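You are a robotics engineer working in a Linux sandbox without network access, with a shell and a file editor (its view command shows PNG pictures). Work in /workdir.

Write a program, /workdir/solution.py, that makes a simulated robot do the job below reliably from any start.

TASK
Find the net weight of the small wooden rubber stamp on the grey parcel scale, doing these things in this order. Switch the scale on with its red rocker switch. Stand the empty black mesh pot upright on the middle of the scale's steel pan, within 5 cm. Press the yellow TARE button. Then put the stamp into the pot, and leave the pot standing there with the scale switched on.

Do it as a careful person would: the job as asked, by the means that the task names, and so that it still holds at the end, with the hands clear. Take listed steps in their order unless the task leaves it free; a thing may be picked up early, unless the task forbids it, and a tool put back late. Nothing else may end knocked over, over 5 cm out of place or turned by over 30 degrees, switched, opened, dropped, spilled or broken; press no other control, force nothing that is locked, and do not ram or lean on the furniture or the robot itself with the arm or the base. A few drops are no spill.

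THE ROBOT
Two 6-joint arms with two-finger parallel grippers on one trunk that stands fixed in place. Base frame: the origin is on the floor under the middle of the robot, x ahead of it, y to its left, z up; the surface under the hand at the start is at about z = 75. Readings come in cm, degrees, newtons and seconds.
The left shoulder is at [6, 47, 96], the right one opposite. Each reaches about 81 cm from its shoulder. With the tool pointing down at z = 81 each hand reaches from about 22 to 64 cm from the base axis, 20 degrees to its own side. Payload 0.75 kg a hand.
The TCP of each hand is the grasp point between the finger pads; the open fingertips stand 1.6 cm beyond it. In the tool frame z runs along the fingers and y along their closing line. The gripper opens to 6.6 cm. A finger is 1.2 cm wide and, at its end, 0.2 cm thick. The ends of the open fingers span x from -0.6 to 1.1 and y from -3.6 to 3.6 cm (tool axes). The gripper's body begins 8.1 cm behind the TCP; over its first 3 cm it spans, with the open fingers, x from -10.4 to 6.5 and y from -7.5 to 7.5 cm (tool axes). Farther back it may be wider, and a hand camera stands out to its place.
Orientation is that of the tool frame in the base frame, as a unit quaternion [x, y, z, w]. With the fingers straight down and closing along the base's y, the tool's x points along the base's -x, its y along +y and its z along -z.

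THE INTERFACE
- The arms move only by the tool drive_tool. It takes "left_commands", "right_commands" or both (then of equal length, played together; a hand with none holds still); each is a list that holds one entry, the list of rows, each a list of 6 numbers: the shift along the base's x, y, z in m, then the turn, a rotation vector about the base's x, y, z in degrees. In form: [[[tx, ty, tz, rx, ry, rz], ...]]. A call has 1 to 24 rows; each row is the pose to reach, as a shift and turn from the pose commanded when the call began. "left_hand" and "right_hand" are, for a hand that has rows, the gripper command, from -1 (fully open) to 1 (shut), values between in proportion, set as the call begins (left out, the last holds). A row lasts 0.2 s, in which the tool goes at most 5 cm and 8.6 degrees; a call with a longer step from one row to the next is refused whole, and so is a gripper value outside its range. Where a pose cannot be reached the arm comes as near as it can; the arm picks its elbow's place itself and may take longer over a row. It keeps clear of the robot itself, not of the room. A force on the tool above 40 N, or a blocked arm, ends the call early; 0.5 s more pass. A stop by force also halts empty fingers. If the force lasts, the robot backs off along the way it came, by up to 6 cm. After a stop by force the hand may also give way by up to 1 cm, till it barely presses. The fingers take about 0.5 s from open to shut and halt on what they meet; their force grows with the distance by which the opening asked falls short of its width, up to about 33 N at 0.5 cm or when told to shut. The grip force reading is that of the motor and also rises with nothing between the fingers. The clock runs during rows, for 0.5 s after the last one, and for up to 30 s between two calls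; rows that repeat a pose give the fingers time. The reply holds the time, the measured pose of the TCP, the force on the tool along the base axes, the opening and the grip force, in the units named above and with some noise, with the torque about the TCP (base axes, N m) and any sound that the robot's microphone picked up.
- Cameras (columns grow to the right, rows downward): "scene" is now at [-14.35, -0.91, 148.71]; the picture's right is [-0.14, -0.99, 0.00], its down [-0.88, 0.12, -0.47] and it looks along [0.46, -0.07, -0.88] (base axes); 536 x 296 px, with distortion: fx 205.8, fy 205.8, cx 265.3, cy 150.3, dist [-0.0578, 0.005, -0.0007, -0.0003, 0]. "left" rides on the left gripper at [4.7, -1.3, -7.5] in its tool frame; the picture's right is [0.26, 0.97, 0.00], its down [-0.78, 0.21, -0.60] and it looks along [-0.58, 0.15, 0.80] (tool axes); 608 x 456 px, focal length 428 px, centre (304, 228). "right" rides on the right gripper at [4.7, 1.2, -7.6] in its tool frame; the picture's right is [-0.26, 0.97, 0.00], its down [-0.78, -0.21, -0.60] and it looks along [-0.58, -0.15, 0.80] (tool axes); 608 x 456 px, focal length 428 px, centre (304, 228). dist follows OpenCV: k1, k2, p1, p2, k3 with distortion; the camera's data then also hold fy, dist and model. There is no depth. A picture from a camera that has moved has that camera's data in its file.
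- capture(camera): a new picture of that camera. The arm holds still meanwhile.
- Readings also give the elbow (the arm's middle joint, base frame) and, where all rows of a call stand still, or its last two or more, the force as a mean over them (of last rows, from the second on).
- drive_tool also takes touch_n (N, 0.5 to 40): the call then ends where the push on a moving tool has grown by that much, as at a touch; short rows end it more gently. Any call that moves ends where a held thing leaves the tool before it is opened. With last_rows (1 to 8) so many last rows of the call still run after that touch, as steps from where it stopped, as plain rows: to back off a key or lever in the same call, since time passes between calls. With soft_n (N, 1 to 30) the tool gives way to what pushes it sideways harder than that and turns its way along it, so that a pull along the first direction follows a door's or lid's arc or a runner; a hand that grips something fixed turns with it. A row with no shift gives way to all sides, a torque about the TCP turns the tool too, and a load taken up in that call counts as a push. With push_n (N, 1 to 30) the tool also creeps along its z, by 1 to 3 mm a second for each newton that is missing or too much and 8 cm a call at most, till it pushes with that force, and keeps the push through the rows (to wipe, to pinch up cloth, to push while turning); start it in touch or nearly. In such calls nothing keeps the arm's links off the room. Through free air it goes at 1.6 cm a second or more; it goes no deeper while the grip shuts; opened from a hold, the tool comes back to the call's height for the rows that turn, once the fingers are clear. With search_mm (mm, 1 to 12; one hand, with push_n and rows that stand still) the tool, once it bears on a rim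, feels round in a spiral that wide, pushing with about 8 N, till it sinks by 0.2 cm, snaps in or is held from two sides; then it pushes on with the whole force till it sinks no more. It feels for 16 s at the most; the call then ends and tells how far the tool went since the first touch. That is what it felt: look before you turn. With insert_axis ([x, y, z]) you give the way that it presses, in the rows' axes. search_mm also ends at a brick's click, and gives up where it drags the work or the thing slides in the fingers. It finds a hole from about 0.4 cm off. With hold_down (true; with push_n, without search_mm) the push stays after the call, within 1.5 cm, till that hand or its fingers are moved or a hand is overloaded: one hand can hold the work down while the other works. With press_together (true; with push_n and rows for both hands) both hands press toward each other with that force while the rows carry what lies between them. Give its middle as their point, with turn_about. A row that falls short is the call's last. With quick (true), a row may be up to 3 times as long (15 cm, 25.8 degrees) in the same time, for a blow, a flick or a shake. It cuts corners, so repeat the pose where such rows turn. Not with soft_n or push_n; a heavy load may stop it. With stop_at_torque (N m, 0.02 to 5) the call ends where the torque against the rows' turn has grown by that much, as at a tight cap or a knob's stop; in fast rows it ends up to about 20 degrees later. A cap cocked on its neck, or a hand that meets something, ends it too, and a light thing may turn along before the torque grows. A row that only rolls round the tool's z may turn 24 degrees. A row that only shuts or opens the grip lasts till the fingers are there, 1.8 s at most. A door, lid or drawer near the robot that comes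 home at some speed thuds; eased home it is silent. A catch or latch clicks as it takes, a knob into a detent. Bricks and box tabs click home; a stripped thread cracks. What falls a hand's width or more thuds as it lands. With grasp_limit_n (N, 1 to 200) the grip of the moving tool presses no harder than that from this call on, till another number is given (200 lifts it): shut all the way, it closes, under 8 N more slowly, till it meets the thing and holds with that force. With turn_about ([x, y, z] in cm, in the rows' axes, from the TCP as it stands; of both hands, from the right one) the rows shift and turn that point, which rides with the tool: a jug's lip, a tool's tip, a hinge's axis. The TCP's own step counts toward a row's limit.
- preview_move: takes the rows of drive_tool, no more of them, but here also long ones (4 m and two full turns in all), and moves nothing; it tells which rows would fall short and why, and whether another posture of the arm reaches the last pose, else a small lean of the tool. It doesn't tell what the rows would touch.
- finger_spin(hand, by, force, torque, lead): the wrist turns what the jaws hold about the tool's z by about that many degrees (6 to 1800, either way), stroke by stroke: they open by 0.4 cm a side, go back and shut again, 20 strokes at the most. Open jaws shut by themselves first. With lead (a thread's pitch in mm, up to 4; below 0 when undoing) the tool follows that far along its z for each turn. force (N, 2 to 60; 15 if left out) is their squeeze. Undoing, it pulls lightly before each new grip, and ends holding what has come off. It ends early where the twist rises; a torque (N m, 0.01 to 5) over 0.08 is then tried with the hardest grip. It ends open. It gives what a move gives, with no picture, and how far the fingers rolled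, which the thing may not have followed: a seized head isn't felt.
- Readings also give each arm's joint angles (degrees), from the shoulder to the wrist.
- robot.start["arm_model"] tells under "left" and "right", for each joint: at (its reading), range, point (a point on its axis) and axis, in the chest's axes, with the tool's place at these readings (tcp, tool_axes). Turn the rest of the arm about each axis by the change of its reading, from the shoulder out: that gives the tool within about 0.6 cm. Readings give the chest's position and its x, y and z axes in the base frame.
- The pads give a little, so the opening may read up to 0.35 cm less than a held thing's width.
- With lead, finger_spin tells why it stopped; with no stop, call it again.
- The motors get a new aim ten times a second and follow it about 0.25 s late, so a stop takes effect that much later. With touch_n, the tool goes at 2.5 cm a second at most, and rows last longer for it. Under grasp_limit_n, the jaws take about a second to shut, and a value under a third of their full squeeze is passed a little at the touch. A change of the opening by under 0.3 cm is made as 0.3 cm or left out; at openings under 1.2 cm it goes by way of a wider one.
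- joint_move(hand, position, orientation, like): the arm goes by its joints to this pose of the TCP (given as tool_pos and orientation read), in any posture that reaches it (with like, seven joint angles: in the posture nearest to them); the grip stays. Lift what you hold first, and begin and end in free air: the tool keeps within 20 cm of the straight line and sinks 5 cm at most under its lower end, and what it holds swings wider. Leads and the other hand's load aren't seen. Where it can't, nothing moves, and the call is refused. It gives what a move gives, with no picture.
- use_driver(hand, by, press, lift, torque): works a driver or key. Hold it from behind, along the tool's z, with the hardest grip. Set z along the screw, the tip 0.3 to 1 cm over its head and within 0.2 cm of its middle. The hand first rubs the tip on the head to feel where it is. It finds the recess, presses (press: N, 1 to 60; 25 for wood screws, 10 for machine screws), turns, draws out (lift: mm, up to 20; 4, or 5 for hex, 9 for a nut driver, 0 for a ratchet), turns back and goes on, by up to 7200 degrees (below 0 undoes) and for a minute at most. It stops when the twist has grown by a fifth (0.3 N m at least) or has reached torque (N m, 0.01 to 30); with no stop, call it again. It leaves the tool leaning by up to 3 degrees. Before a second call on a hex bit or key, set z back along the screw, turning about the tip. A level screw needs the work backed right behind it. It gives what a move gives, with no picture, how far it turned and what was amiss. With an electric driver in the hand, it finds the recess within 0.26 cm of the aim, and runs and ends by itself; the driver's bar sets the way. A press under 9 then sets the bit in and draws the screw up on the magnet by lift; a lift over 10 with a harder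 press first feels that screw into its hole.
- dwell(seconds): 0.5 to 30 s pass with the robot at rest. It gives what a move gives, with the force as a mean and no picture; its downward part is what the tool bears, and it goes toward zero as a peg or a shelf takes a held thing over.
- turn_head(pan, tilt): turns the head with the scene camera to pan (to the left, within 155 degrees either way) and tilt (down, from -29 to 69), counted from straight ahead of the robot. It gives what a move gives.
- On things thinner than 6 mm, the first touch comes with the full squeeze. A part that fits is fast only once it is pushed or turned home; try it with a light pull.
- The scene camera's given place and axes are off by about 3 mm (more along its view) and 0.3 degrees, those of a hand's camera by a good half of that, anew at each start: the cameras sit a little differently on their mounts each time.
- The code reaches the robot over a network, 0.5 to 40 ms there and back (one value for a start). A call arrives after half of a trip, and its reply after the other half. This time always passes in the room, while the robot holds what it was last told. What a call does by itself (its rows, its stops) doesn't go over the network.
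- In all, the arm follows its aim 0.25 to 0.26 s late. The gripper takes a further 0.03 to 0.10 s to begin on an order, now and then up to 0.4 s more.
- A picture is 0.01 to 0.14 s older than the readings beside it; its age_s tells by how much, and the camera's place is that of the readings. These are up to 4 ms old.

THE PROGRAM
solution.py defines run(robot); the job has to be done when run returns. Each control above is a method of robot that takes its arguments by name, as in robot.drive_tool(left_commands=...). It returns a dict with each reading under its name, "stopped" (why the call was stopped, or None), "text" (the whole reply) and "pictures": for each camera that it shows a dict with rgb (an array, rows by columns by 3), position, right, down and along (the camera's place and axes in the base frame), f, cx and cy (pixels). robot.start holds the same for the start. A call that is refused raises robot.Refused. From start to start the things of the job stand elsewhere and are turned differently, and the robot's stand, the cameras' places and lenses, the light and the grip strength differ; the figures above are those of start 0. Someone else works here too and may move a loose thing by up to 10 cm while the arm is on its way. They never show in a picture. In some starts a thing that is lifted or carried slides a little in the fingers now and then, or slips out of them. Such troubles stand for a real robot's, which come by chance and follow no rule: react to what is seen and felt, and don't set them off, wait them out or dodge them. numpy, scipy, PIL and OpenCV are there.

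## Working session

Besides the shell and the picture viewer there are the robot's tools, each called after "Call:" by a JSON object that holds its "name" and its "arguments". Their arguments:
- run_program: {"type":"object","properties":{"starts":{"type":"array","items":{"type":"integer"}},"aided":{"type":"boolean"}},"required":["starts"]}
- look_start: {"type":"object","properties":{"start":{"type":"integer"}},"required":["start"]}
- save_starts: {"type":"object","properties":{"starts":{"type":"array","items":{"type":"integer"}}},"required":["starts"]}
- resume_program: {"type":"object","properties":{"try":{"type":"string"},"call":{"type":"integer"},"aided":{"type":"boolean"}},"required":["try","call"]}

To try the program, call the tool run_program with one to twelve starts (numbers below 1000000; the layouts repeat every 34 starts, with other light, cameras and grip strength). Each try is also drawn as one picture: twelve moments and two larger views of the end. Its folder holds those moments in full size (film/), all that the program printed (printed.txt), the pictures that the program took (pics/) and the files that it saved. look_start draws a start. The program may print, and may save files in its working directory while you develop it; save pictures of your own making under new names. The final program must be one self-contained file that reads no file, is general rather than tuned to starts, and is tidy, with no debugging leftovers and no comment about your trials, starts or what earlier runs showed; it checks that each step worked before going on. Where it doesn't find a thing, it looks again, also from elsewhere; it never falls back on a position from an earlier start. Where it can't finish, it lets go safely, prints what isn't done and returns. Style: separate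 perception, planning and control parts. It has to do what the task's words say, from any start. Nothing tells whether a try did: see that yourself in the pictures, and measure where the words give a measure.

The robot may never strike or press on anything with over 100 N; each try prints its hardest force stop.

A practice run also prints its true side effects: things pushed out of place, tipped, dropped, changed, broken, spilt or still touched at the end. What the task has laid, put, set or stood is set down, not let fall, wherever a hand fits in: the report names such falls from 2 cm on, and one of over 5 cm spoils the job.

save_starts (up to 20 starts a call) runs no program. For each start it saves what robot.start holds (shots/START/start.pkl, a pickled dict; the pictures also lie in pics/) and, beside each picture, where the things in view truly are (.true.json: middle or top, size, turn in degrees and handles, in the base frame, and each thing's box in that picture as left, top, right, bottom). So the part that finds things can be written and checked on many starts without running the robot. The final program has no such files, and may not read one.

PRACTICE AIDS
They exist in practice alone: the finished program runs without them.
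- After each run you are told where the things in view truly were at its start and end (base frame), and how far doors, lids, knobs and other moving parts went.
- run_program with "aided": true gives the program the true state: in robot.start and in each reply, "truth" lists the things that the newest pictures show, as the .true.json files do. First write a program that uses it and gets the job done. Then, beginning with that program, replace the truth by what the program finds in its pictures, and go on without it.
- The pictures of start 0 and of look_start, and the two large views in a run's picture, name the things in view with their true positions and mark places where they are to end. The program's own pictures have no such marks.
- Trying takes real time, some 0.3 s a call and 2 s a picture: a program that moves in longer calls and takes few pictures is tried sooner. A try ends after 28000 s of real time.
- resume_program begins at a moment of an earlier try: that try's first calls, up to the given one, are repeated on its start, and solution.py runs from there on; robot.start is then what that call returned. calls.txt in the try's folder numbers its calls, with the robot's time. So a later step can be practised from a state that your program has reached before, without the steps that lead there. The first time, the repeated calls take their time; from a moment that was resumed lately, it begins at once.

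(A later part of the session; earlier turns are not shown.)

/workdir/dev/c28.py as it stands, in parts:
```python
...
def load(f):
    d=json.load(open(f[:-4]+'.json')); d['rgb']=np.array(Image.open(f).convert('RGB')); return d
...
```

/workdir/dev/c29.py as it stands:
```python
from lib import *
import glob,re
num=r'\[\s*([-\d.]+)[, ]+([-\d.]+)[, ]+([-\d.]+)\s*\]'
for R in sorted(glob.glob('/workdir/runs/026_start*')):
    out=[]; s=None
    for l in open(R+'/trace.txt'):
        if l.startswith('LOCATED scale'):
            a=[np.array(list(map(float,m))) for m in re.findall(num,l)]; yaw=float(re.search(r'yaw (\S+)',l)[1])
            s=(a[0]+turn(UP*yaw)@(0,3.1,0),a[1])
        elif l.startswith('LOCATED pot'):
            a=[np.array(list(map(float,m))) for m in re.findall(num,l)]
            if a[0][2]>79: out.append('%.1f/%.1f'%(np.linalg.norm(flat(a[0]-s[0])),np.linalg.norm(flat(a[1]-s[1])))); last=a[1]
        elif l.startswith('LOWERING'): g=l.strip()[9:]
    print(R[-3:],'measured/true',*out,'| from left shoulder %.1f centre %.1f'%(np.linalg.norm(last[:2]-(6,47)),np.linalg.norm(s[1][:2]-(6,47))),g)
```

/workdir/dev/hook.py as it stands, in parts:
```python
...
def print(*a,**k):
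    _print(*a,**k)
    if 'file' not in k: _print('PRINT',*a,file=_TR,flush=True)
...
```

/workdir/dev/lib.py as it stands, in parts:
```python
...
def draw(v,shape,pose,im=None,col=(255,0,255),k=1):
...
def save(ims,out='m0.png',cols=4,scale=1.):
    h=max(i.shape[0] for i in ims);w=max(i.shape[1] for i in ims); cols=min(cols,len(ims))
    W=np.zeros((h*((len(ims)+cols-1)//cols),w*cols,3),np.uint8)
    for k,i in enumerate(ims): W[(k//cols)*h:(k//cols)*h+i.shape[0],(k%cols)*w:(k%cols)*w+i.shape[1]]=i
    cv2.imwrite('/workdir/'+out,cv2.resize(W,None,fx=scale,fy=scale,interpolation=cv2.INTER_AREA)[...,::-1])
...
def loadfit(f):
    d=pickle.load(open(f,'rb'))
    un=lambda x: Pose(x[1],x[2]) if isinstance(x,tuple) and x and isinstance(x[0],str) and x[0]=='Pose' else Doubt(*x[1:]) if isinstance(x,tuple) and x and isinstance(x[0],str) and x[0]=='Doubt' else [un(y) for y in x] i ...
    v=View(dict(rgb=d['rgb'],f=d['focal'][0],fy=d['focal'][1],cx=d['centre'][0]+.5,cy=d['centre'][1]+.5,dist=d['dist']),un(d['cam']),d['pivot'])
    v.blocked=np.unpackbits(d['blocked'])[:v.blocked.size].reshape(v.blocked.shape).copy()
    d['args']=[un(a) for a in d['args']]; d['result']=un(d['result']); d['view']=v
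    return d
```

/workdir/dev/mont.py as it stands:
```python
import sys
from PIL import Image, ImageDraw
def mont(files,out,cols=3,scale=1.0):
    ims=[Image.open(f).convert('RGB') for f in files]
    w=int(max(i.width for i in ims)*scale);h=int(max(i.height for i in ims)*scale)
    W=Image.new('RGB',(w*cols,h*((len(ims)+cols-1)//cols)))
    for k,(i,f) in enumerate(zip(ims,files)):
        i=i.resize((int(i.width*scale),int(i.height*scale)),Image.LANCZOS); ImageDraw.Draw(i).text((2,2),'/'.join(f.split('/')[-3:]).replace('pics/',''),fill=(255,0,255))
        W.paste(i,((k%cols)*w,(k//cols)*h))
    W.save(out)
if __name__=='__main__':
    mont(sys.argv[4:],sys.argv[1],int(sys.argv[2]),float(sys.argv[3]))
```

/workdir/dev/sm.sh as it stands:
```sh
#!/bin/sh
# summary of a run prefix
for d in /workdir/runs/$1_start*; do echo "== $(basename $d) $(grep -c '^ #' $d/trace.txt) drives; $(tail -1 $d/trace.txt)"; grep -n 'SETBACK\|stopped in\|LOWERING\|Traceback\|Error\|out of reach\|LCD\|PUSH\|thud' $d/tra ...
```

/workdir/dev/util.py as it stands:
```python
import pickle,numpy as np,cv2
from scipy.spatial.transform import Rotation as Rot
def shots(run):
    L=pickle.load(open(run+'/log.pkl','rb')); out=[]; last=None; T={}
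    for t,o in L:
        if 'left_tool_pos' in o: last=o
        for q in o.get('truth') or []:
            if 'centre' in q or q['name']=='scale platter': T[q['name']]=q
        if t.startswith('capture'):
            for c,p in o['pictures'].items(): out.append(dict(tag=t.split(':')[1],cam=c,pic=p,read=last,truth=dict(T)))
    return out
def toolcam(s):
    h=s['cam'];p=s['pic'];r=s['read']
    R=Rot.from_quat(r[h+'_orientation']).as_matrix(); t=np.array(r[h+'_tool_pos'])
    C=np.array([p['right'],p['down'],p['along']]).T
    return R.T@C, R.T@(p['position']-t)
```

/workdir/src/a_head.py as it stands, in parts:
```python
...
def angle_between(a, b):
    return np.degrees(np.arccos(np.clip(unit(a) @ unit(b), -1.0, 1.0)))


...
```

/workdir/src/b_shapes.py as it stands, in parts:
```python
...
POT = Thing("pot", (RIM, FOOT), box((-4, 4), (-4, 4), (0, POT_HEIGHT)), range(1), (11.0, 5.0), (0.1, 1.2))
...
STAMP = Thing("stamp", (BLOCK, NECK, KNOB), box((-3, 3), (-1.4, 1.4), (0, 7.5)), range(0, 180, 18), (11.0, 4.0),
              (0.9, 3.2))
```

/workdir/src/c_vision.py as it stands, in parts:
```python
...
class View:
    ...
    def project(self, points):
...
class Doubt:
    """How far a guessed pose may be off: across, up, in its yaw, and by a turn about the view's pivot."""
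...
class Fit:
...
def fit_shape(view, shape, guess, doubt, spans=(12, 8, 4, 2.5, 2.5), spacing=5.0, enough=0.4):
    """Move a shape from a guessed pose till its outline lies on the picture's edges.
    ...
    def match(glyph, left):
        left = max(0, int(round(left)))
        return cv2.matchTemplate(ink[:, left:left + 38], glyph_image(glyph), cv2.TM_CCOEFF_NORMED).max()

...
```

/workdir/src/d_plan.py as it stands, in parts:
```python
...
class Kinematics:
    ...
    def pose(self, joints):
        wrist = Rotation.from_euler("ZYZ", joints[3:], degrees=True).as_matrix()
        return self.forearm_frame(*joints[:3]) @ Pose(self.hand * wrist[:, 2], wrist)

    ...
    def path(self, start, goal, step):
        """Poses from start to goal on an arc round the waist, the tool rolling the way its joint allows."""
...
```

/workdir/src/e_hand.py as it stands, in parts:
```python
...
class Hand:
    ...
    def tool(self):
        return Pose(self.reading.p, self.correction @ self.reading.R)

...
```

```bash
cd /workdir && sed -i 's/026_start/%s_start/; s/start\*'"'"')/start*'"'"'%sys.argv[1])/; s/^import glob,re/import glob,re,sys/' dev/c29.py && (cd dev && python3 c29.py 034); dev/sm.sh 034; grep -n -B32 -A12 'SETBACK' runs/034_start25/trace.txt | cut -c1-200
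```

```text
t24 measured/true 2.2/2.3 2.2/2.3 2.2/2.3 2.2/2.4 | from left shoulder 68.3 centre 70.7 gap 2.4 lean 0 tilt 36->36 z 90.91
t25 measured/true 3.5/3.6 3.5/3.6 3.4/3.6 5.3/5.4 1.8/2.0 1.9/2.0 2.1/2.2 | from left shoulder 64.2 centre 66.1 gap 2.0 lean 6 tilt 32->26 z 90.81
t28 measured/true 4.2/4.4 4.2/4.4 2.9/3.2 3.0/3.2 2.9/3.2 3.0/3.2 | from left shoulder 68.2 centre 71.2 gap 2.4 lean 0 tilt 36->36 z 90.46
t29 measured/true 3.5/3.7 3.3/3.7 3.4/3.7 3.4/3.9 | from left shoulder 59.6 centre 62.9 gap 0.0 lean 11 tilt 23->13 z 89.71
t30 measured/true 1.0/1.1 1.0/1.1 1.0/1.1 0.9/1.0 | from left shoulder 56.2 centre 56.8 gap 0.1 lean 6 tilt 15->9 z 89.18
t32 measured/true 3.2/3.4 3.2/3.4 3.2/3.4 3.7/3.9 | from left shoulder 63.1 centre 66.9 gap 0.7 lean 10 tilt 33->23 z 89.57
== 034_start24 126 drives; cpu 35
33:PUSH True|42:LCD '0' shown 1.00|108:PUSH True|116:LCD '0' shown 1.00|175:LOWERING gap 2.4 lean 0 tilt 36->36 z 90.91|202:LCD '35' shown 1.00|
== 034_start25 182 drives; cpu 50
32:PUSH True|40:LCD '0' shown 1.00|108:PUSH True|117:LCD '0' shown 1.00|163:SETBACK the left hand has come down on something|285:LOWERING gap 2.0 lean 6 tilt 32->26 z 90.81|310:LCD '35' shown 1.00|
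== 034_start28 140 drives; cpu 51
26:PUSH True|34:LCD '0' shown 1.00|82:SETBACK the pot stands too far from the middle of the pan|159:PUSH True|168:LCD '0' shown 1.00|214:LOWERING gap 2.4 lean 0 tilt 36->36 z 90.46|238:LCD '35' shown 1.00|
== 034_start29 115 drives; cpu 41
31:PUSH True|39:LCD '0' shown 1.00|111:PUSH True|119:LCD '0' shown 1.00|170:LOWERING gap 0.0 lean 11 tilt 23->13 z 89.71|194:LCD '35' shown 1.00|
== 034_start30 109 drives; cpu 24
25:PUSH True|33:LCD '0' shown 1.00|103:PUSH True|111:LCD '0' shown 1.00|161:LOWERING gap 0.1 lean 6 tilt 15->9 z 89.18|185:LCD '35' shown 1.00|
== 034_start32 131 drives; cpu 37
26:PUSH True|34:LCD '' shown 1.00|40:LCD '' shown 1.00|41:SETBACK the display stays dark|69:PUSH True|77:LCD '0' shown 1.00|143:PUSH True|151:LCD '0' shown 1.00|200:LOWERING gap 0.7 lean 10 tilt 33->23 z 89.57|223:LCD '35' shown 1.00|
131-   -> p [52.87 28.82 75.69] correction [-1.64  2.77 -0.03] tilt 34 q [ -13.   33.   95.  -43.   32. -100.]
132- #103 t=186.6 l n=7 d=[ 0.47  0.31 -4.22]  -> [52.44, 29.52, 82.28] F [-7.1, 0.9, 3.1] op 6.6 0.1 e95 
133-fit015_knob find_close #104 score 0.76 block 0.97/1.00 knob 0.55/1.00 p [52.8  28.98 75.42] lean 0.7 true [52.7, 28.6, 78.7] tilt 0
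134-   -> p [52.74 29.05 75.41] correction [-1.07  3.22 -0.01] tilt 33 q [-12.  39.  95. -50.  28. -92.]
135- #105 t=188.6 l n=5 d=[-0.49  0.28 -0.47]  -> [52.4, 29.75, 82.08] F [2.8, -1.4, 3.9] op 6.6 0.1 e96 
136- #106 t=190.1 l n=3 d=[0. 0. 0.] g=1.00 -> [52.31, 29.8, 82.02] F [0.9, -1.6, 4.4] op 2.64 33.3 e96 
137- #107 t=191.9 l n=6 d=[ 0.57 -0.1   9.45]  -> [52.22, 29.93, 89.29] F [-1.0, -0.7, -10.6] op 2.64 33.0 e92 
138-fit016_knob find_held #108 score 0.78 block 1.00/0.25 knob 0.57/0.72 p [52.74 29.91 81.9 ] lean 8.1 true [52.6, 29.0, 85.8] tilt 1
139-   HELD [-3.67 -0.52  6.41] moved [-0.72 -0.58  0.38] turned [ 4.26 -5.68  3.77]
140- #109 t=195.4 l n=13 d=[ -6.83 -19.39  -0.13]  -> [45.85, 10.7, 90.85] F [-5.5, 4.8, 4.3] op 2.64 32.3 e90 
141- #110 t=197.3 l n=7 d=[-0.06  0.   10.56]  -> [45.91, 10.51, 99.33] F [-0.9, 0.1, -9.9] op 2.64 32.7 e81 
142- #111 t=199.0 l n=6 d=[ 4.75 -4.43 -0.89]  -> [50.51, 6.01, 100.18] F [-16.9, 12.9, -5.2] op 2.64 32.5 e61 
143-fit017_knob find_held #112 score 0.70 block 0.83/0.24 knob 0.56/0.70 p [50.99  4.88 92.94] lean 1.2 true [51.1, 5.2, 96.5] tilt 7
144-   HELD [-3.62 -0.55  6.36] moved [ 0.05 -0.02 -0.04] turned [ 0.45  0.47 -0.01]
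145-fit018_foot find_close #113 score 0.97 rim 1.00/0.42 foot 0.94/0.37 p [53.8   1.99 81.94] lean 3.2 true [54.0, 3.0, 85.7] tilt 0
146-   -> p [53.4   2.95 81.69] correction [1.92 4.47 0.08] tilt 36 q [ -38.   38.   61.  -20.   45. -152.]
147- #114 t=201.3 l n=6 d=[ 2.63 -2.17 -0.11]  -> [53.12, 3.87, 100.05] F [-20.3, 13.1, -6.6] op 2.64 33.4 e52 
148- #115 t=202.8 l n=5 d=[-0.17  0.14 -0.4 ]  -> [53.12, 3.85, 100.06] F [3.7, -4.3, 6.2] op 2.64 32.9 e52 
149- #116 t=204.3 l n=5 d=[-0.22  0.02 -0.06]  -> [52.98, 3.98, 99.61] F [-3.1, 0.8, 1.0] op 2.64 33.3 e52 
150-fit019_knob find_held #117 score 0.70 block 0.83/0.24 knob 0.57/0.72 p [53.36  2.98 92.39] lean 0.5 true [53.6, 3.0, 96.0] tilt 9
151-   HELD [-3.6  -0.57  6.33] moved [ 0.02 -0.02 -0.04] turned [-0.31 -0.09  0.02]
152-fit020_foot find_close #118 score 1.00 rim 1.00/0.51 foot 1.00/0.24 p [53.22  3.14 81.79] lean 2.5 true [54.0, 3.0, 85.7] tilt 0
153-   -> p [53.93  2.83 81.84] correction [0.9  2.21 0.08] tilt 40 q [ -38.   44.   52.  -22.   46. -151.]
154- #119 t=206.4 l n=5 d=[ 0.84 -0.04  0.19]  -> [53.61, 3.93, 99.78] F [-13.5, 9.4, -2.2] op 2.64 32.8 e46 
155- #120 t=207.9 l n=5 d=[-0.41 -0.21  1.55]  -> [53.62, 3.87, 99.85] F [14.1, -10.3, 2.9] op 2.64 32.8 e46 
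156-fit021_knob find_held #121 score 0.70 block 0.83/0.24 knob 0.57/0.72 p [54.06  2.87 92.62] lean 0.2 true [54.2, 3.0, 96.1] tilt 8
157-   HELD [-3.59 -0.58  6.35] moved [ 0.02 -0.01  0.02] turned [0.03 0.1  0.01]
158-fit022_foot find_close #122 score 1.00 rim 1.00/0.47 foot 1.00/0.23 p [53.9   2.75 81.81] lean 0.2 true [54.0, 3.0, 85.7] tilt 0
159-   -> p [53.95  2.81 81.8 ] correction [1.09 2.07 0.09] tilt 38 q [ -37.   47.   46.  -20.   51. -155.]
160- #123 t=210.8 l n=9 d=[-0.08 -0.1  -4.91]  -> [53.38, 3.44, 97.55] F [14.3, -10.5, 11.9] op 2.64 32.6 e51 
161- #124 t=212.5 l n=6 d=[ 0.28  0.36 -0.44]  -> [53.47, 3.78, 97.56] F [-17.1, 11.2, 2.2] op 2.64 33.4 e51 
162- #125 t=214.2 l n=6 d=[-0.14 -0.01 -1.03]  -> [53.48, 3.67, 97.54] F [6.0, -4.7, 16.4] op 2.64 33.2 e51 
163:SETBACK the left hand has come down on something
164-PRINT Setback: the left hand has come down on something.
165- #126 t=215.6 l n=4 d=[ 0.03 -0.04  5.14]  -> [53.44, 4.08, 98.98] F [-12.6, 10.4, -7.3] op 2.64 33.0 e48 
166- #127 t=219.1 l n=15 d=[-1.49 26.01  0.69]  -> [52.22, 29.82, 100.08] F [17.2, -4.5, -1.7] op 2.64 32.7 e87 
167- #128 t=221.7 l n=10 d=[ -0.27  -0.07 -16.32]  -> [51.75, 29.86, 85.29] F [4.2, -0.1, 4.9] op 2.64 32.9 e101 
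168-fit023_knob find_held #129 score 0.72 block 0.92/0.25 knob 0.52/0.70 p [52.28 28.91 78.01] lean 0.7 true [52.3, 28.0, 82.2] tilt 11
169-   HELD [-3.67 -0.48  6.36] moved [-0.08  0.1   0.01] turned [-0.36 -0.55 -0.21]
170- #130 t=223.8 l n=6 d=[ 0.47  0.37 -1.1 ]  -> [51.7, 30.23, 83.86] F [-13.6, 0.2, 3.9] op 2.64 32.6 e99 
171- #131 t=225.3 l n=5 d=[ 0.49 -0.37  0.32]  -> [52.36, 30.09, 84.12] F [-15.7, 1.9, 1.7] op 2.64 33.0 e97 
172-fit024_knob find_held #132 score 0.67 block 0.85/0.25 knob 0.50/0.70 p [52.85 29.11 76.85] lean 0.2 true [52.8, 28.3, 81.2] tilt 11
173-   HELD [-3.67 -0.49  6.35] moved [-0.   -0.01 -0.02] turned [-0.12 -0.04 -0.05]
174- #133 t=226.8 l n=3 d=[-0.06  0.09 -0.54]  -> [52.42, 30.05, 83.85] F [-3.5, 0.9, 5.0] op 2.64 33.1 e97 
175- #134 t=227.9 l n=3 d=[-0.04  0.02 -0.25]  -> [52.53, 30.05, 83.77] F [1.8, 0.6, 4.5] op 2.64 33.0 e97 
```

```bash
cd /workdir && grep -n -B32 -A3 'SETBACK' runs/034_start32/trace.txt | cut -c1-200; grep -n -B16 'PUSH True' runs/034_start32/trace.txt | cut -c1-200 | head -24
```

```text
9-   -> p [44.79 -7.27 80.94] correction [-0.26  1.7   0.  ] tilt 8 q [ -53.   27.   86.    0.   58. -141.]
10- #8 t=16.2 l n=7 d=[ 0.11 -0.15 -5.49]  -> [33.46, 11.37, 86.3] F [3.0, -2.4, 6.8] op 6.6 0.0 e90 
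11-fit002_display find_close #9 score 0.90 pan 0.50/0.01 rocker 0.98/1.00 tare 0.83/0.51 display 0.00/0.00 p [44.1  -7.88 80.98] lean 4.0 true [45.4, -7.1, 81.0] tilt None
12-   -> p [43.74 -8.01 80.77] correction [-1.65  5.45 -0.01] tilt 9 q [ -53.   32.   90.    2.   48. -142.]
13- #10 t=21.0 l n=3 d=[0. 0. 0.] g=1.00 -> [33.44, 11.4, 86.12] F [3.7, -3.5, 5.3] op 0.0 18.9 e91 
14- #11 t=23.1 l n=8 d=[-0.61 -0.43 -3.55]  -> [32.92, 10.9, 82.8] F [2.7, -2.6, 5.8] op 0.0 18.9 e92 
15- #12 t=24.7 l n=5 d=[-0.   -0.07 -0.17]  -> [32.94, 10.84, 82.59] F [3.2, -1.5, 7.0] op 0.0 19.3 e93 
16- #13 t=25.8 l n=3 d=[-0.01  0.02 -0.34]  -> [32.96, 10.89, 82.28] F [2.1, -3.3, 7.1] op 0.0 18.5 e93 
17- #14 t=27.0 l n=3 d=[-0.01 -0.03 -0.25]  -> [32.83, 10.93, 81.82] F [3.5, -3.4, 4.5] op 0.0 19.6 e94 
18- #15 t=28.1 l n=3 d=[ 0.07 -0.05 -0.25]  -> [32.76, 10.88, 81.6] F [-1.3, 1.0, 5.7] op 0.0 18.8 e94 
19- #16 t=29.3 l n=3 d=[ 0.11 -0.02 -0.25]  -> [32.7, 10.93, 81.23] F [-4.7, 5.4, 4.3] op 0.0 19.4 e94 
20- #17 t=30.4 l n=3 d=[ 0.14 -0.05 -0.25]  -> [32.71, 10.82, 81.09] F [-5.2, 4.3, 7.2] op 0.0 18.7 e94 
21- #18 t=31.6 l n=3 d=[ 0.14  0.01 -0.25]  -> [32.7, 10.8, 81.04] F [-8.8, 7.3, 10.5] op 0.0 19.4 e94 
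22- #19 t=32.7 l n=3 d=[ 0.14  0.02 -0.25]  -> [32.66, 10.82, 80.92] F [-12.3, 9.9, 16.2] op 0.0 18.9 e94 
23- #20 t=33.8 l n=3 d=[ 0.17  0.01 -0.25]  -> [32.67, 10.8, 80.91] F [-12.2, 8.6, 24.1] op 0.0 19.1 e94 
24- #21 t=35.0 l n=3 d=[ 0.16  0.02 -0.25]  -> [32.68, 10.79, 80.91] F [-17.7, 12.7, 29.6] op 0.0 18.6 e94 
25- #22 t=36.9 l n=7 d=[-0.9   0.07  2.34]  -> [32.52, 11.18, 80.94] F [3.8, -5.4, -7.2] op 0.0 19.2 e94  heard: click
26-PUSH True
27- #23 t=38.5 l n=5 d=[ 0.9  -0.68  8.21]  -> [33.29, 10.5, 88.69] F [-0.6, 0.0, -10.1] op 0.0 18.9 e88 
28- #24 t=40.0 l n=3 d=[0. 0. 0.] g=-1.00 -> [33.31, 10.52, 88.72] F [0.5, -0.9, -8.2] op 6.57 0.1 e88 
29- #25 t=41.9 l n=6 d=[ 0.06 -0.07  8.95]  -> [33.69, 10.18, 97.52] F [-0.5, -0.6, -9.9] op 6.57 0.0 e79 
30- #26 t=44.0 l n=7 d=[15.   -2.18 -1.61]  -> [48.3, 7.93, 97.29] F [-13.2, 13.2, -2.3] op 6.57 0.1 e64 
31- #27 t=45.6 l n=5 d=[-0.22  0.32 -5.42]  -> [48.33, 8.06, 92.47] F [-1.1, -0.8, 5.7] op 6.57 0.2 e70 
32-fit003_display find_close #28 score 0.98 pan 1.00/0.10 rocker 0.93/0.45 tare 1.00/1.00 display 1.00/1.00 p [43.86 -7.08 80.53] lean 3.0 true [45.4, -7.1, 81.0] tilt None
33-   -> p [44.3  -7.52 80.95] correction [-3.8   3.32 -0.15] tilt 30 q [ -45.   39.   70.   10.   42. -169.]
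34-LCD '' shown 1.00
35- #29 t=49.5 l n=4 d=[ 0.15 -0.15  6.52]  -> [48.44, 8.0, 96.25] F [-1.5, 0.7, -8.6] op 6.57 0.2 e64 
36- #30 t=51.7 l n=8 d=[-3.16 -1.87 -0.66]  -> [45.56, 6.44, 97.88] F [-12.9, 15.5, -4.0] op 6.57 0.0 e54 
37- #31 t=53.2 l n=5 d=[-0.21  0.11 -6.63]  -> [45.32, 6.33, 91.71] F [3.2, -1.4, 6.6] op 6.57 0.2 e62 
38-fit004_display find_close #32 score 0.98 pan 0.52/0.10 rocker 1.00/0.17 tare 1.00/0.25 display 1.00/1.00 p [44.41 -7.43 80.49] lean 1.6 true [45.4, -7.1, 81.0] tilt None
39-   -> p [44.09 -7.45 80.55] correction [-3.9   4.96 -0.09] tilt 19 q [ -49.   43.   63.    9.   55. -131.]
40-LCD '' shown 1.00
41:SETBACK the display stays dark
42-PRINT Setback: the display stays dark.
43- #33 t=59.2 l n=5 d=[ 0.04 -0.12  7.19]  -> [45.31, 6.26, 96.04] F [0.2, 1.1, -8.9] op 6.57 0.0 e56 
44- #34 t=62.8 l n=15 d=[-16.62  38.02   8.22]  -> [29.14, 44.04, 106.99] F [10.9, -4.5, 4.7] op 6.57 0.1 e104 
10- #8 t=16.2 l n=7 d=[ 0.11 -0.15 -5.49]  -> [33.46, 11.37, 86.3] F [3.0, -2.4, 6.8] op 6.6 0.0 e90 
11-fit002_display find_close #9 score 0.90 pan 0.50/0.01 rocker 0.98/1.00 tare 0.83/0.51 display 0.00/0.00 p [44.1  -7.88 80.98] lean 4.0 true [45.4, -7.1, 81.0] tilt None
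12-   -> p [43.74 -8.01 80.77] correction [-1.65  5.45 -0.01] tilt 9 q [ -53.   32.   90.    2.   48. -142.]
13- #10 t=21.0 l n=3 d=[0. 0. 0.] g=1.00 -> [33.44, 11.4, 86.12] F [3.7, -3.5, 5.3] op 0.0 18.9 e91 
14- #11 t=23.1 l n=8 d=[-0.61 -0.43 -3.55]  -> [32.92, 10.9, 82.8] F [2.7, -2.6, 5.8] op 0.0 18.9 e92 
15- #12 t=24.7 l n=5 d=[-0.   -0.07 -0.17]  -> [32.94, 10.84, 82.59] F [3.2, -1.5, 7.0] op 0.0 19.3 e93 
16- #13 t=25.8 l n=3 d=[-0.01  0.02 -0.34]  -> [32.96, 10.89, 82.28] F [2.1, -3.3, 7.1] op 0.0 18.5 e93 
17- #14 t=27.0 l n=3 d=[-0.01 -0.03 -0.25]  -> [32.83, 10.93, 81.82] F [3.5, -3.4, 4.5] op 0.0 19.6 e94 
18- #15 t=28.1 l n=3 d=[ 0.07 -0.05 -0.25]  -> [32.76, 10.88, 81.6] F [-1.3, 1.0, 5.7] op 0.0 18.8 e94 
19- #16 t=29.3 l n=3 d=[ 0.11 -0.02 -0.25]  -> [32.7, 10.93, 81.23] F [-4.7, 5.4, 4.3] op 0.0 19.4 e94 
20- #17 t=30.4 l n=3 d=[ 0.14 -0.05 -0.25]  -> [32.71, 10.82, 81.09] F [-5.2, 4.3, 7.2] op 0.0 18.7 e94 
21- #18 t=31.6 l n=3 d=[ 0.14  0.01 -0.25]  -> [32.7, 10.8, 81.04] F [-8.8, 7.3, 10.5] op 0.0 19.4 e94 
22- #19 t=32.7 l n=3 d=[ 0.14  0.02 -0.25]  -> [32.66, 10.82, 80.92] F [-12.3, 9.9, 16.2] op 0.0 18.9 e94 
23- #20 t=33.8 l n=3 d=[ 0.17  0.01 -0.25]  -> [32.67, 10.8, 80.91] F [-12.2, 8.6, 24.1] op 0.0 19.1 e94 
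24- #21 t=35.0 l n=3 d=[ 0.16  0.02 -0.25]  -> [32.68, 10.79, 80.91] F [-17.7, 12.7, 29.6] op 0.0 18.6 e94 
25- #22 t=36.9 l n=7 d=[-0.9   0.07  2.34]  -> [32.52, 11.18, 80.94] F [3.8, -5.4, -7.2] op 0.0 19.2 e94  heard: click
26:PUSH True
--
53-fit006_display find_close #40 score 0.90 pan 0.00/0.01 rocker 0.98/1.00 tare 0.83/0.53 display 0.00/0.00 p [44.08 -7.85 81.02] lean 3.8 true [45.4, -7.1, 81.0] tilt None
54-   -> p [43.75 -7.96 80.73] correction [-1.32  5.38 -0.01] tilt 9 q [ -53.   32.   90.    2.   48. -141.]
55- #41 t=75.6 l n=3 d=[0. 0. 0.] g=1.00 -> [33.35, 11.36, 86.04] F [-0.7, 3.0, 2.7] op 0.0 20.7 e91 
56- #42 t=77.8 l n=8 d=[-0.51 -0.34 -3.61]  -> [32.84, 11.09, 82.56] F [2.9, -3.5, 6.3] op 0.0 20.7 e94 
57- #43 t=79.3 l n=5 d=[ 0.1  -0.18  0.08]  -> [32.78, 11.11, 82.42] F [-3.7, 7.3, 2.5] op 0.0 20.8 e94 
58- #44 t=80.9 l n=5 d=[ 0.16 -0.22  0.18]  -> [32.91, 10.98, 82.42] F [-8.4, 13.9, 1.0] op 0.0 19.9 e93 
```

```bash
cd /workdir && R=runs/034_start25; python3 dev/mont.py m0.png 3 0.9 $R/fit014_knob.jpg $R/fit015_knob.jpg $R/fit016_knob.jpg $R/fit017_knob.jpg $R/fit021_knob.jpg $R/fit022_foot.jpg; python3 - <<'E'
import pickle
L=pickle.load(open('/workdir/runs/034_start32/calls.pkl','rb'))
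for i,(n,k,o) in enumerate(L[:34],1):
    sw=[q for q in o.get('truth') or [] if 'switch' in q['name']]
    print(i,n,[l for l in o['text'].split('\n') if 'heard' in l],sw[:1] if i in (9,21,22,23,24,28) else '')
E
```

```text
1 drive_tool [] 
2 drive_tool [] 
3 turn_head [] 
4 capture [] 
5 drive_tool [] 
6 drive_tool [] 
7 capture [] 
8 drive_tool [] 
9 capture [] [{'name': 'scale switch', 'centre': [34.5, 10.5, 79.6], 'moves': 'turns', 'axis': [-0.1, -0.99, 0.0], 'pivot': [34.5, 10.5, 79.5], 'now': -8.0, 'shut_open': [-8.0, 8.0]}]
10 drive_tool [] 
11 drive_tool [] 
12 drive_tool [] 
13 drive_tool [] 
14 drive_tool [] 
15 drive_tool [] 
16 drive_tool [] 
17 drive_tool [] 
18 drive_tool [] 
19 drive_tool [] 
20 drive_tool [] 
21 drive_tool [] [{'name': 'scale switch', 'centre': [34.5, 10.5, 79.6], 'moves': 'turns', 'axis': [-0.1, -0.99, 0.0], 'pivot': [34.5, 10.5, 79.5], 'now': -2.9, 'shut_open': [-8.0, 8.0]}]
22 drive_tool ['heard: click'] [{'name': 'scale switch', 'centre': [34.5, 10.5, 79.6], 'moves': 'turns', 'axis': [-0.1, -0.99, 0.0], 'pivot': [34.5, 10.5, 79.5], 'now': -8.0, 'shut_open': [-8.0, 8.0]}]
23 drive_tool [] [{'name': 'scale switch', 'centre': [34.5, 10.5, 79.6], 'moves': 'turns', 'axis': [-0.1, -0.99, 0.0], 'pivot': [34.5, 10.5, 79.5], 'now': -8.0, 'shut_open': [-8.0, 8.0]}]
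24 drive_tool [] [{'name': 'scale switch', 'centre': [34.5, 10.5, 79.6], 'moves': 'turns', 'axis': [-0.1, -0.99, 0.0], 'pivot': [34.5, 10.5, 79.5], 'now': -8.0, 'shut_open': [-8.0, 8.0]}]
25 drive_tool [] 
26 drive_tool [] 
27 drive_tool [] 
28 capture [] [{'name': 'scale switch', 'centre': [34.5, 10.5, 79.6], 'moves': 'turns', 'axis': [-0.1, -0.99, 0.0], 'pivot': [34.5, 10.5, 79.5], 'now': -8.0, 'shut_open': [-8.0, 8.0]}]
29 drive_tool [] 
30 drive_tool [] 
31 drive_tool [] 
32 capture [] 
33 drive_tool [] 
34 drive_tool [] 
```

View /workdir/m0.png

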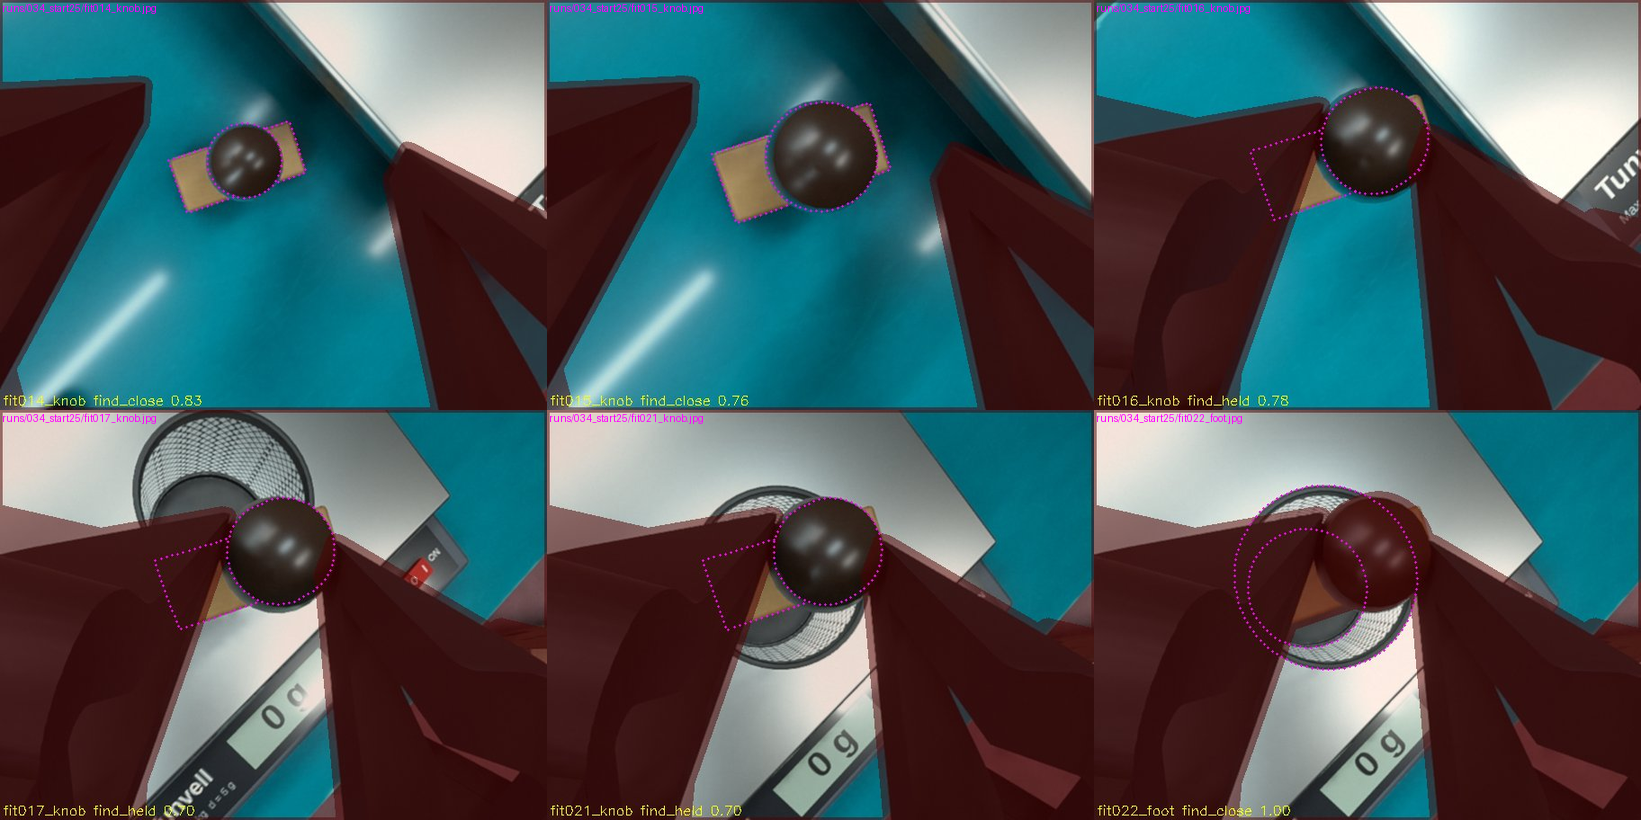

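```bash
cd /workdir && cat dev/lib.py; ls dev; python3 - <<'E'
import glob,re
for R in sorted(glob.glob('/workdir/runs/02[56]_start*')+glob.glob('/workdir/runs/034_start*')):
    L=open(R+'/trace.txt').read().split('\n')
    rows=[]
    for i,l in enumerate(L):
        m=re.match(r'fit(\d+)_knob find_held #\d+ score (\S+) block (\S+)/(\S+) knob (\S+)/(\S+) .* lean (\S+) true .* tilt (\S+)',l)
        if m: rows.append('%s s%s v%s %4.1f/%s'%(m[1],m[2],m[4],float(m[7]),m[8]))
    print(R[-12:],' | '.join(rows[:1]+rows[-2:]))
E
```

```text
import sys,os; sys.path.insert(0,'/workdir/dev')
from util import *
import glob as _g
exec(compile(''.join(open(f).read() for f in sorted(_g.glob('/workdir/src/*.py'))),'src','exec'))
np.set_printoptions(precision=2,suppress=True,linewidth=200)
def toolpose(s):
    h=s['cam'];r=s['read']; return Pose(np.array(r[h+'_tool_pos']),Rot.from_quat(r[h+'_orientation']).as_matrix())
def hview(s,mask=True):
    T=toolpose(s); v=View(s['pic'],pivot=T.p); op=s['read'][s['cam']+'_opening']
    if mask:
        for sg in(-1,1): v.block(T(finger(sg,op)),12); v.block(T(finger_root(sg,op)),12)
    return v
def truepose(T,name):
    if name=='scale': t=T['scale platter']; return Pose(np.array(t['top']),turn(UP*t['yaw']))
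    t=T['pen pot' if name=='pot' else 'rubber stamp']; return Pose(np.array(t['centre'][:2]+[t['foot_top_z'][0]]),turn(UP*t['yaw']))
def draw(v,shape,pose,im=None,col=(255,0,255),k=1):
    if im is None:
        im=v.rgb.astype(np.uint8).copy(); im[v.blocked>0]=im[v.blocked>0]//2+np.uint8([50,0,0])
        if k!=1: im=cv2.resize(im,None,fx=k,fy=k,interpolation=cv2.INTER_CUBIC)
    for part,P,N in outline(v,shape,pose,5):
        for u,n in zip(v.project(pose(P)),N):
            u=(u+.5)*k-.5
            if abs(u).max()<5000: cv2.circle(im,tuple(np.round(u).astype(int)),1,col,-1)
    return im
def save(ims,out='m0.png',cols=4,scale=1.):
    h=max(i.shape[0] for i in ims);w=max(i.shape[1] for i in ims); cols=min(cols,len(ims))
    W=np.zeros((h*((len(ims)+cols-1)//cols),w*cols,3),np.uint8)
    for k,i in enumerate(ims): W[(k//cols)*h:(k//cols)*h+i.shape[0],(k%cols)*w:(k%cols)*w+i.shape[1]]=i
    cv2.imwrite('/workdir/'+out,cv2.resize(W,None,fx=scale,fy=scale,interpolation=cv2.INTER_AREA)[...,::-1])
def startshots(s):
    import json
    d=pickle.load(open(f'/workdir/shots/{s}/start.pkl','rb')); T={}
    for c in ['scene','left','right']:
        for t in json.load(open(f'/workdir/shots/{s}/pics/000_{c}.true.json'))['things']:
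            if 'centre' in t or t['name']=='scale platter': T[t['name']]=t
    return {c:dict(cam=c,pic=d['pictures'][c],read=d,truth=T,tag='start') for c in d['pictures']}
def loadfit(f):
    d=pickle.load(open(f,'rb'))
    un=lambda x: Pose(x[1],x[2]) if isinstance(x,tuple) and x and isinstance(x[0],str) and x[0]=='Pose' else Doubt(*x[1:]) if isinstance(x,tuple) and x and isinstance(x[0],str) and x[0]=='Doubt' else [un(y) for y in x] if isinstance(x,list) else x
    v=View(dict(rgb=d['rgb'],f=d['focal'][0],fy=d['focal'][1],cx=d['centre'][0]+.5,cy=d['centre'][1]+.5,dist=d['dist']),un(d['cam']),d['pivot'])
    v.blocked=np.unpackbits(d['blocked'])[:v.blocked.size].reshape(v.blocked.shape).copy()
    d['args']=[un(a) for a in d['args']]; d['result']=un(d['result']); d['view']=v
    return d
c1.py
c10.py
c11.py
c12.py
c13.py
c14.py
c15.py
c16.py
c17.py
c18.py
c19.py
c2.py
c20.py
c21.py
c22.py
c23.py
c24.py
c25.py
c26.py
c27.py
c28.py
c29.py
c3.py
c30.py
c4.py
c5.py
c6.py
c7.py
c8.py
c9.py
e1.py
e2.py
e3.py
ed.py
final_v1.py
hook.py
lib.py
mont.py
sm.sh
src_v1
src_v2
src_v3
src_v4
src_v5
src_v6
util.py
x1.py
x2.py
x3.py
x4.py
x5.py
xlib.py
025_start114 022 s0.85 v0.21  1.9/1 | 027 s0.83 v0.21  1.6/1 | 030 s0.79 v0.21  0.4/1
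025_start115 016 s0.87 v0.92  1.4/1 | 021 s0.83 v0.91  0.1/2 | 024 s0.79 v0.91  0.9/1
025_start116 016 s0.86 v0.56  0.9/1 | 021 s0.86 v0.48  0.3/2 | 024 s0.84 v0.48  0.1/2
025_start117 018 s0.86 v0.21  1.5/1 | 021 s0.79 v0.20  1.0/3 | 023 s0.66 v0.30  2.5/3
025_start118 017 s0.85 v0.79  2.7/3 | 022 s0.86 v0.77  0.2/0 | 025 s0.84 v0.79  0.4/0
025_start119 016 s0.74 v0.41  1.4/1 | 021 s0.76 v0.32  0.5/1 | 024 s0.70 v0.40  1.8/1
025_start120 017 s0.89 v0.83  1.9/1 | 022 s0.73 v0.83  0.4/2 | 025 s0.76 v0.83  1.6/1
025_start121 017 s0.80 v0.59  0.2/1 | 040 s0.84 v0.94  0.1/1 | 043 s0.80 v0.95  0.6/2
025_start122 016 s0.82 v0.81  1.2/1 | 021 s0.80 v0.84  0.2/6 | 024 s0.79 v0.84  2.2/1
025_start123 019 s0.82 v0.69  0.5/1 | 024 s0.82 v0.71  0.1/1 | 027 s0.86 v0.69  1.5/1
025_start124 018 s0.80 v0.21  0.5/1 | 023 s0.70 v0.21  0.6/2 | 026 s0.68 v0.23  0.6/2
025_start125 018 s0.76 v0.66  1.0/0 | 023 s0.82 v0.64  1.0/1 | 026 s0.81 v0.64  1.0/2
026_start102 016 s0.81 v0.65  1.0/1 | 021 s0.74 v0.67  0.5/1 | 024 s0.66 v0.67  1.3/1
026_start103 018 s0.89 v0.73  3.7/4 | 023 s0.85 v0.71  0.3/1 | 026 s0.85 v0.71  0.3/2
026_start104 017 s0.90 v0.49  2.1/1 | 022 s0.73 v0.56  1.4/1 | 025 s0.90 v0.51  1.5/1
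026_start105 016 s0.83 v0.77  0.7/0 | 021 s0.78 v0.79  0.2/2 | 024 s0.78 v0.79  1.1/3
026_start108 017 s0.88 v0.53  1.0/1 | 022 s0.84 v0.52  5.5/4 | 025 s0.87 v0.53  3.2/2
026_start148 023 s0.87 v0.20  2.1/0 | 028 s0.85 v0.25  3.2/3 | 031 s0.93 v0.24  1.3/4
026_start149 016 s0.87 v0.91  1.0/0 | 021 s0.81 v0.91  0.3/2 | 024 s0.76 v0.91  0.2/2
026_start151 016 s0.78 v0.80  0.2/0 | 021 s0.90 v0.81  5.0/6 | 024 s0.91 v0.81  3.6/4
026_start152 016 s0.83 v0.70  0.8/1 | 021 s0.82 v0.74  0.7/0 | 024 s0.82 v0.73  0.3/0
026_start156 016 s0.78 v0.85  0.7/1 | 021 s0.69 v0.79  2.6/6 | 024 s0.85 v0.86  4.2/5
026_start157 017 s0.84 v0.70  0.2/1 | 022 s0.83 v0.65  0.1/2 | 025 s0.85 v0.67  1.6/2
026_start159 016 s0.80 v0.46  0.6/1 | 021 s0.80 v0.44  0.9/2 | 024 s0.90 v0.46  0.5/2
/034_start24 016 s0.77 v0.73  1.2/1 | 021 s0.81 v0.73  3.9/4 | 024 s0.80 v0.73  2.1/1
/034_start25 016 s0.78 v0.25  8.1/1 | 040 s0.75 v0.37  1.6/1 | 043 s0.79 v0.37  1.7/2
/034_start28 023 s0.77 v0.81  0.6/2 | 028 s0.82 v0.81  3.8/3 | 031 s0.73 v0.81  4.3/3
/034_start29 016 s0.81 v0.69  1.1/1 | 021 s0.85 v0.69  0.3/1 | 024 s0.77 v0.76  1.4/0
/034_start30 016 s0.94 v0.67  0.5/1 | 021 s0.83 v0.66  0.1/2 | 024 s0.88 v0.66  0.2/2
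/034_start32 020 s0.89 v0.62  0.9/1 | 025 s0.77 v0.63  0.3/1 | 028 s0.81 v0.62  2.1/1
```

```bash
cd /workdir/dev && cat > c31.py <<'E'
from lib import *
import glob,re,sys
from multiprocessing import Pool
def one(a):
    f,tt=a
    d=loadfit(f); v=d['view']; tool,held=d['args']; shape=STAMP.shape if d['shape']=='knob' else POT.shape
    expected=tool@held
    e=fit_shape(v,shape,expected,Doubt(0.3,0.3,3.0,4.0),enough=0.07)
    b=d['result']
    diff=angle_between(e.pose.R[:,2],b.R[:,2])
    return f[14:],d['shape'],e.score,d['score'],diff,e.pose.lean,b.lean,tt,np.linalg.norm(e.pose.p-b.p),expected.lean
jobs=[]
for R in sorted(glob.glob('/workdir/runs/02[2-9]_start*')+glob.glob('/workdir/runs/03*_start*')):
    if not os.path.exists(R+'/trace.txt'): continue
    for l in open(R+'/trace.txt'):
        m=re.match(r'(fit\d+_\w+) find_held .* tilt (\S+)',l)
        if m and os.path.exists(R+'/'+m[1]+'.pkl'): jobs.append((R+'/'+m[1]+'.pkl',m[2]))
with Pool(8) as p: res=p.map(one,jobs)
print(len(res))
for r in res:
    if r[4]>3 or r[8]>.6: print('%s %s exp %.2f best %.2f diff %.1f lean exp-fit %.1f best %.1f true %s shift %.2f prior %.1f'%r)
E
nproc; time python3 c31.py
```

```text
2
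309
022_start41/fit012_foot.pkl foot exp 0.64 best 0.94 diff 4.5 lean exp-fit 1.6 best 2.9 true 4 shift 1.19 prior 0.2
022_start41/fit013_foot.pkl foot exp 0.96 best 0.97 diff 1.0 lean exp-fit 0.2 best 0.8 true 3 shift 0.68 prior 0.4
023_start79/fit004_knob.pkl knob exp 0.55 best 0.68 diff 3.9 lean exp-fit 88.0 best 84.5 true 87 shift 0.35 prior 90.2
024_start79/fit005_knob.pkl knob exp 0.70 best 0.70 diff 4.4 lean exp-fit 83.7 best 79.8 true 82 shift 0.40 prior 84.6
025_start114/fit007_foot.pkl foot exp 0.44 best 0.86 diff 7.3 lean exp-fit 1.7 best 8.1 true 8 shift 1.95 prior 0.6
025_start114/fit025_knob.pkl knob exp 0.74 best 0.75 diff 4.6 lean exp-fit 0.8 best 5.3 true 7 shift 0.59 prior 0.1
025_start115/fit007_foot.pkl foot exp 0.57 best 0.73 diff 3.4 lean exp-fit 4.1 best 5.3 true 1 shift 0.67 prior 0.7
025_start115/fit008_foot.pkl foot exp 0.61 best 0.77 diff 2.7 lean exp-fit 13.0 best 10.2 true 10 shift 1.00 prior 8.9
025_start116/fit007_foot.pkl foot exp 0.29 best 0.77 diff 6.6 lean exp-fit 1.1 best 7.7 true 7 shift 0.87 prior 0.7
025_start116/fit008_foot.pkl foot exp 0.48 best 0.94 diff 4.5 lean exp-fit 0.3 best 4.5 true 6 shift 0.26 prior 1.1
025_start117/fit009_foot.pkl foot exp 0.76 best 1.00 diff 4.0 lean exp-fit 3.1 best 2.8 true 3 shift 0.06 prior 0.5
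025_start118/fit031_foot.pkl foot exp 0.33 best 0.87 diff 2.1 lean exp-fit 1.4 best 3.5 true 2 shift 1.66 prior 0.8
025_start119/fit007_foot.pkl foot exp 0.77 best 0.94 diff 3.7 lean exp-fit 3.1 best 0.6 true 1 shift 0.02 prior 0.6
025_start120/fit008_foot.pkl foot exp 0.29 best 1.00 diff 5.3 lean exp-fit 0.9 best 4.4 true 5 shift 1.30 prior 0.9
025_start121/fit007_foot.pkl foot exp 0.59 best 1.00 diff 4.0 lean exp-fit 3.2 best 5.3 true 5 shift 0.16 prior 0.1
025_start121/fit031_knob.pkl knob exp 0.89 best 0.90 diff 3.8 lean exp-fit 0.1 best 3.7 true 5 shift 0.44 prior 0.3
025_start122/fit007_foot.pkl foot exp 0.75 best 1.00 diff 4.1 lean exp-fit 3.4 best 0.9 true 1 shift 0.03 prior 0.5
025_start124/fit009_foot.pkl foot exp 0.60 best 0.99 diff 3.6 lean exp-fit 4.0 best 5.3 true 5 shift 0.03 prior 0.3
025_start125/fit008_foot.pkl foot exp 0.64 best 0.98 diff 5.3 lean exp-fit 3.0 best 3.1 true 2 shift 0.55 prior 0.4
026_start102/fit007_foot.pkl foot exp 0.75 best 1.00 diff 3.6 lean exp-fit 2.4 best 3.7 true 3 shift 0.27 prior 0.8
026_start102/fit017_knob.pkl knob exp 0.70 best 0.72 diff 3.9 lean exp-fit 0.3 best 3.9 true 2 shift 0.80 prior 0.4
026_start105/fit007_foot.pkl foot exp 0.65 best 1.00 diff 4.2 lean exp-fit 5.2 best 6.3 true 6 shift 0.11 prior 1.1
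026_start105/fit017_knob.pkl knob exp 0.76 best 0.79 diff 3.0 lean exp-fit 0.8 best 3.3 true 3 shift 0.13 prior 0.6
026_start148/fit007_foot.pkl foot exp 0.23 best 0.97 diff 7.3 lean exp-fit 2.8 best 4.7 true 4 shift 1.21 prior 1.1
026_start148/fit013_foot.pkl foot exp 0.57 best 0.92 diff 4.0 lean exp-fit 3.5 best 4.7 true 5 shift 0.32 prior 0.5
026_start148/fit026_knob.pkl knob exp 0.80 best 0.84 diff 3.6 lean exp-fit 2.0 best 5.5 true 4 shift 0.41 prior 0.5
026_start157/fit007_foot.pkl foot exp 0.49 best 0.99 diff 4.8 lean exp-fit 3.5 best 3.9 true 5 shift 0.66 prior 0.6
026_start159/fit007_foot.pkl foot exp 0.68 best 1.00 diff 3.9 lean exp-fit 2.3 best 4.3 true 4 shift 0.07 prior 0.8
029_start41/fit006_foot.pkl foot exp 0.61 best 0.82 diff 1.9 lean exp-fit 87.6 best 89.0 true 90 shift 0.75 prior 90.1
031_start79/fit005_knob.pkl knob exp 0.64 best 0.66 diff 12.2 lean exp-fit 85.3 best 97.4 true 88 shift 0.39 prior 84.9
034_start24/fit007_foot.pkl foot exp 0.72 best 1.00 diff 3.7 lean exp-fit 3.5 best 0.9 true 1 shift 0.13 prior 1.2
034_start25/fit007_foot.pkl foot exp 0.67 best 1.00 diff 4.2 lean exp-fit 2.8 best 3.6 true 4 shift 0.04 prior 0.8
034_start25/fit016_knob.pkl knob exp 0.76 best 0.78 diff 6.4 lean exp-fit 1.9 best 8.1 true 1 shift 0.93 prior 0.9
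034_start25/fit028_foot.pkl foot exp 0.84 best 0.85 diff 0.6 lean exp-fit 1.1 best 1.5 true 1 shift 0.61 prior 0.9
034_start29/fit007_foot.pkl foot exp 0.72 best 0.89 diff 6.0 lean exp-fit 5.1 best 0.9 true 7 shift 0.32 prior 0.4
034_start29/fit008_foot.pkl foot exp 0.63 best 0.96 diff 4.4 lean exp-fit 9.4 best 12.9 true 13 shift 0.82 prior 5.0
034_start30/fit007_foot.pkl foot exp 0.67 best 1.00 diff 3.6 lean exp-fit 3.5 best 0.5 true 0 shift 0.04 prior 1.1
034_start32/fit011_foot.pkl foot exp 0.47 best 0.96 diff 3.3 lean exp-fit 5.3 best 4.7 true 5 shift 0.35 prior 0.5
real	0m20.503s
user	0m37.504s
sys	0m1.653s
```

```bash
cd /workdir/dev && cat > c32.py <<'E'
from lib import *
ims=[]
for f in '025_start114/fit025 025_start121/fit031 026_start102/fit017 026_start105/fit017 026_start148/fit026 034_start25/fit016'.split():
    d=loadfit('/workdir/runs/'+f+'_knob.pkl'); v=d['view']; tool,held=d['args']
    e=fit_shape(v,STAMP.shape,tool@held,Doubt(0.3,0.3,3.0,4.0),enough=0.07)
    im=draw(v,STAMP.shape,d['result'],k=2); im=draw(v,STAMP.shape,e.pose,im,(0,255,0),k=2)
    u=(v.project(e.pose((0,0,3.5)))*2).astype(int); x=int(np.clip(u[0]-280,0,1216-560)); y=int(np.clip(u[1]-230,0,912-460))
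    im=im[y:y+460,x:x+560].copy(); cv2.putText(im,f,(3,15),0,.5,(255,255,0),1); ims.append(im)
save(ims,cols=3)
E
python3 c32.py
```

```text
(no output)
```

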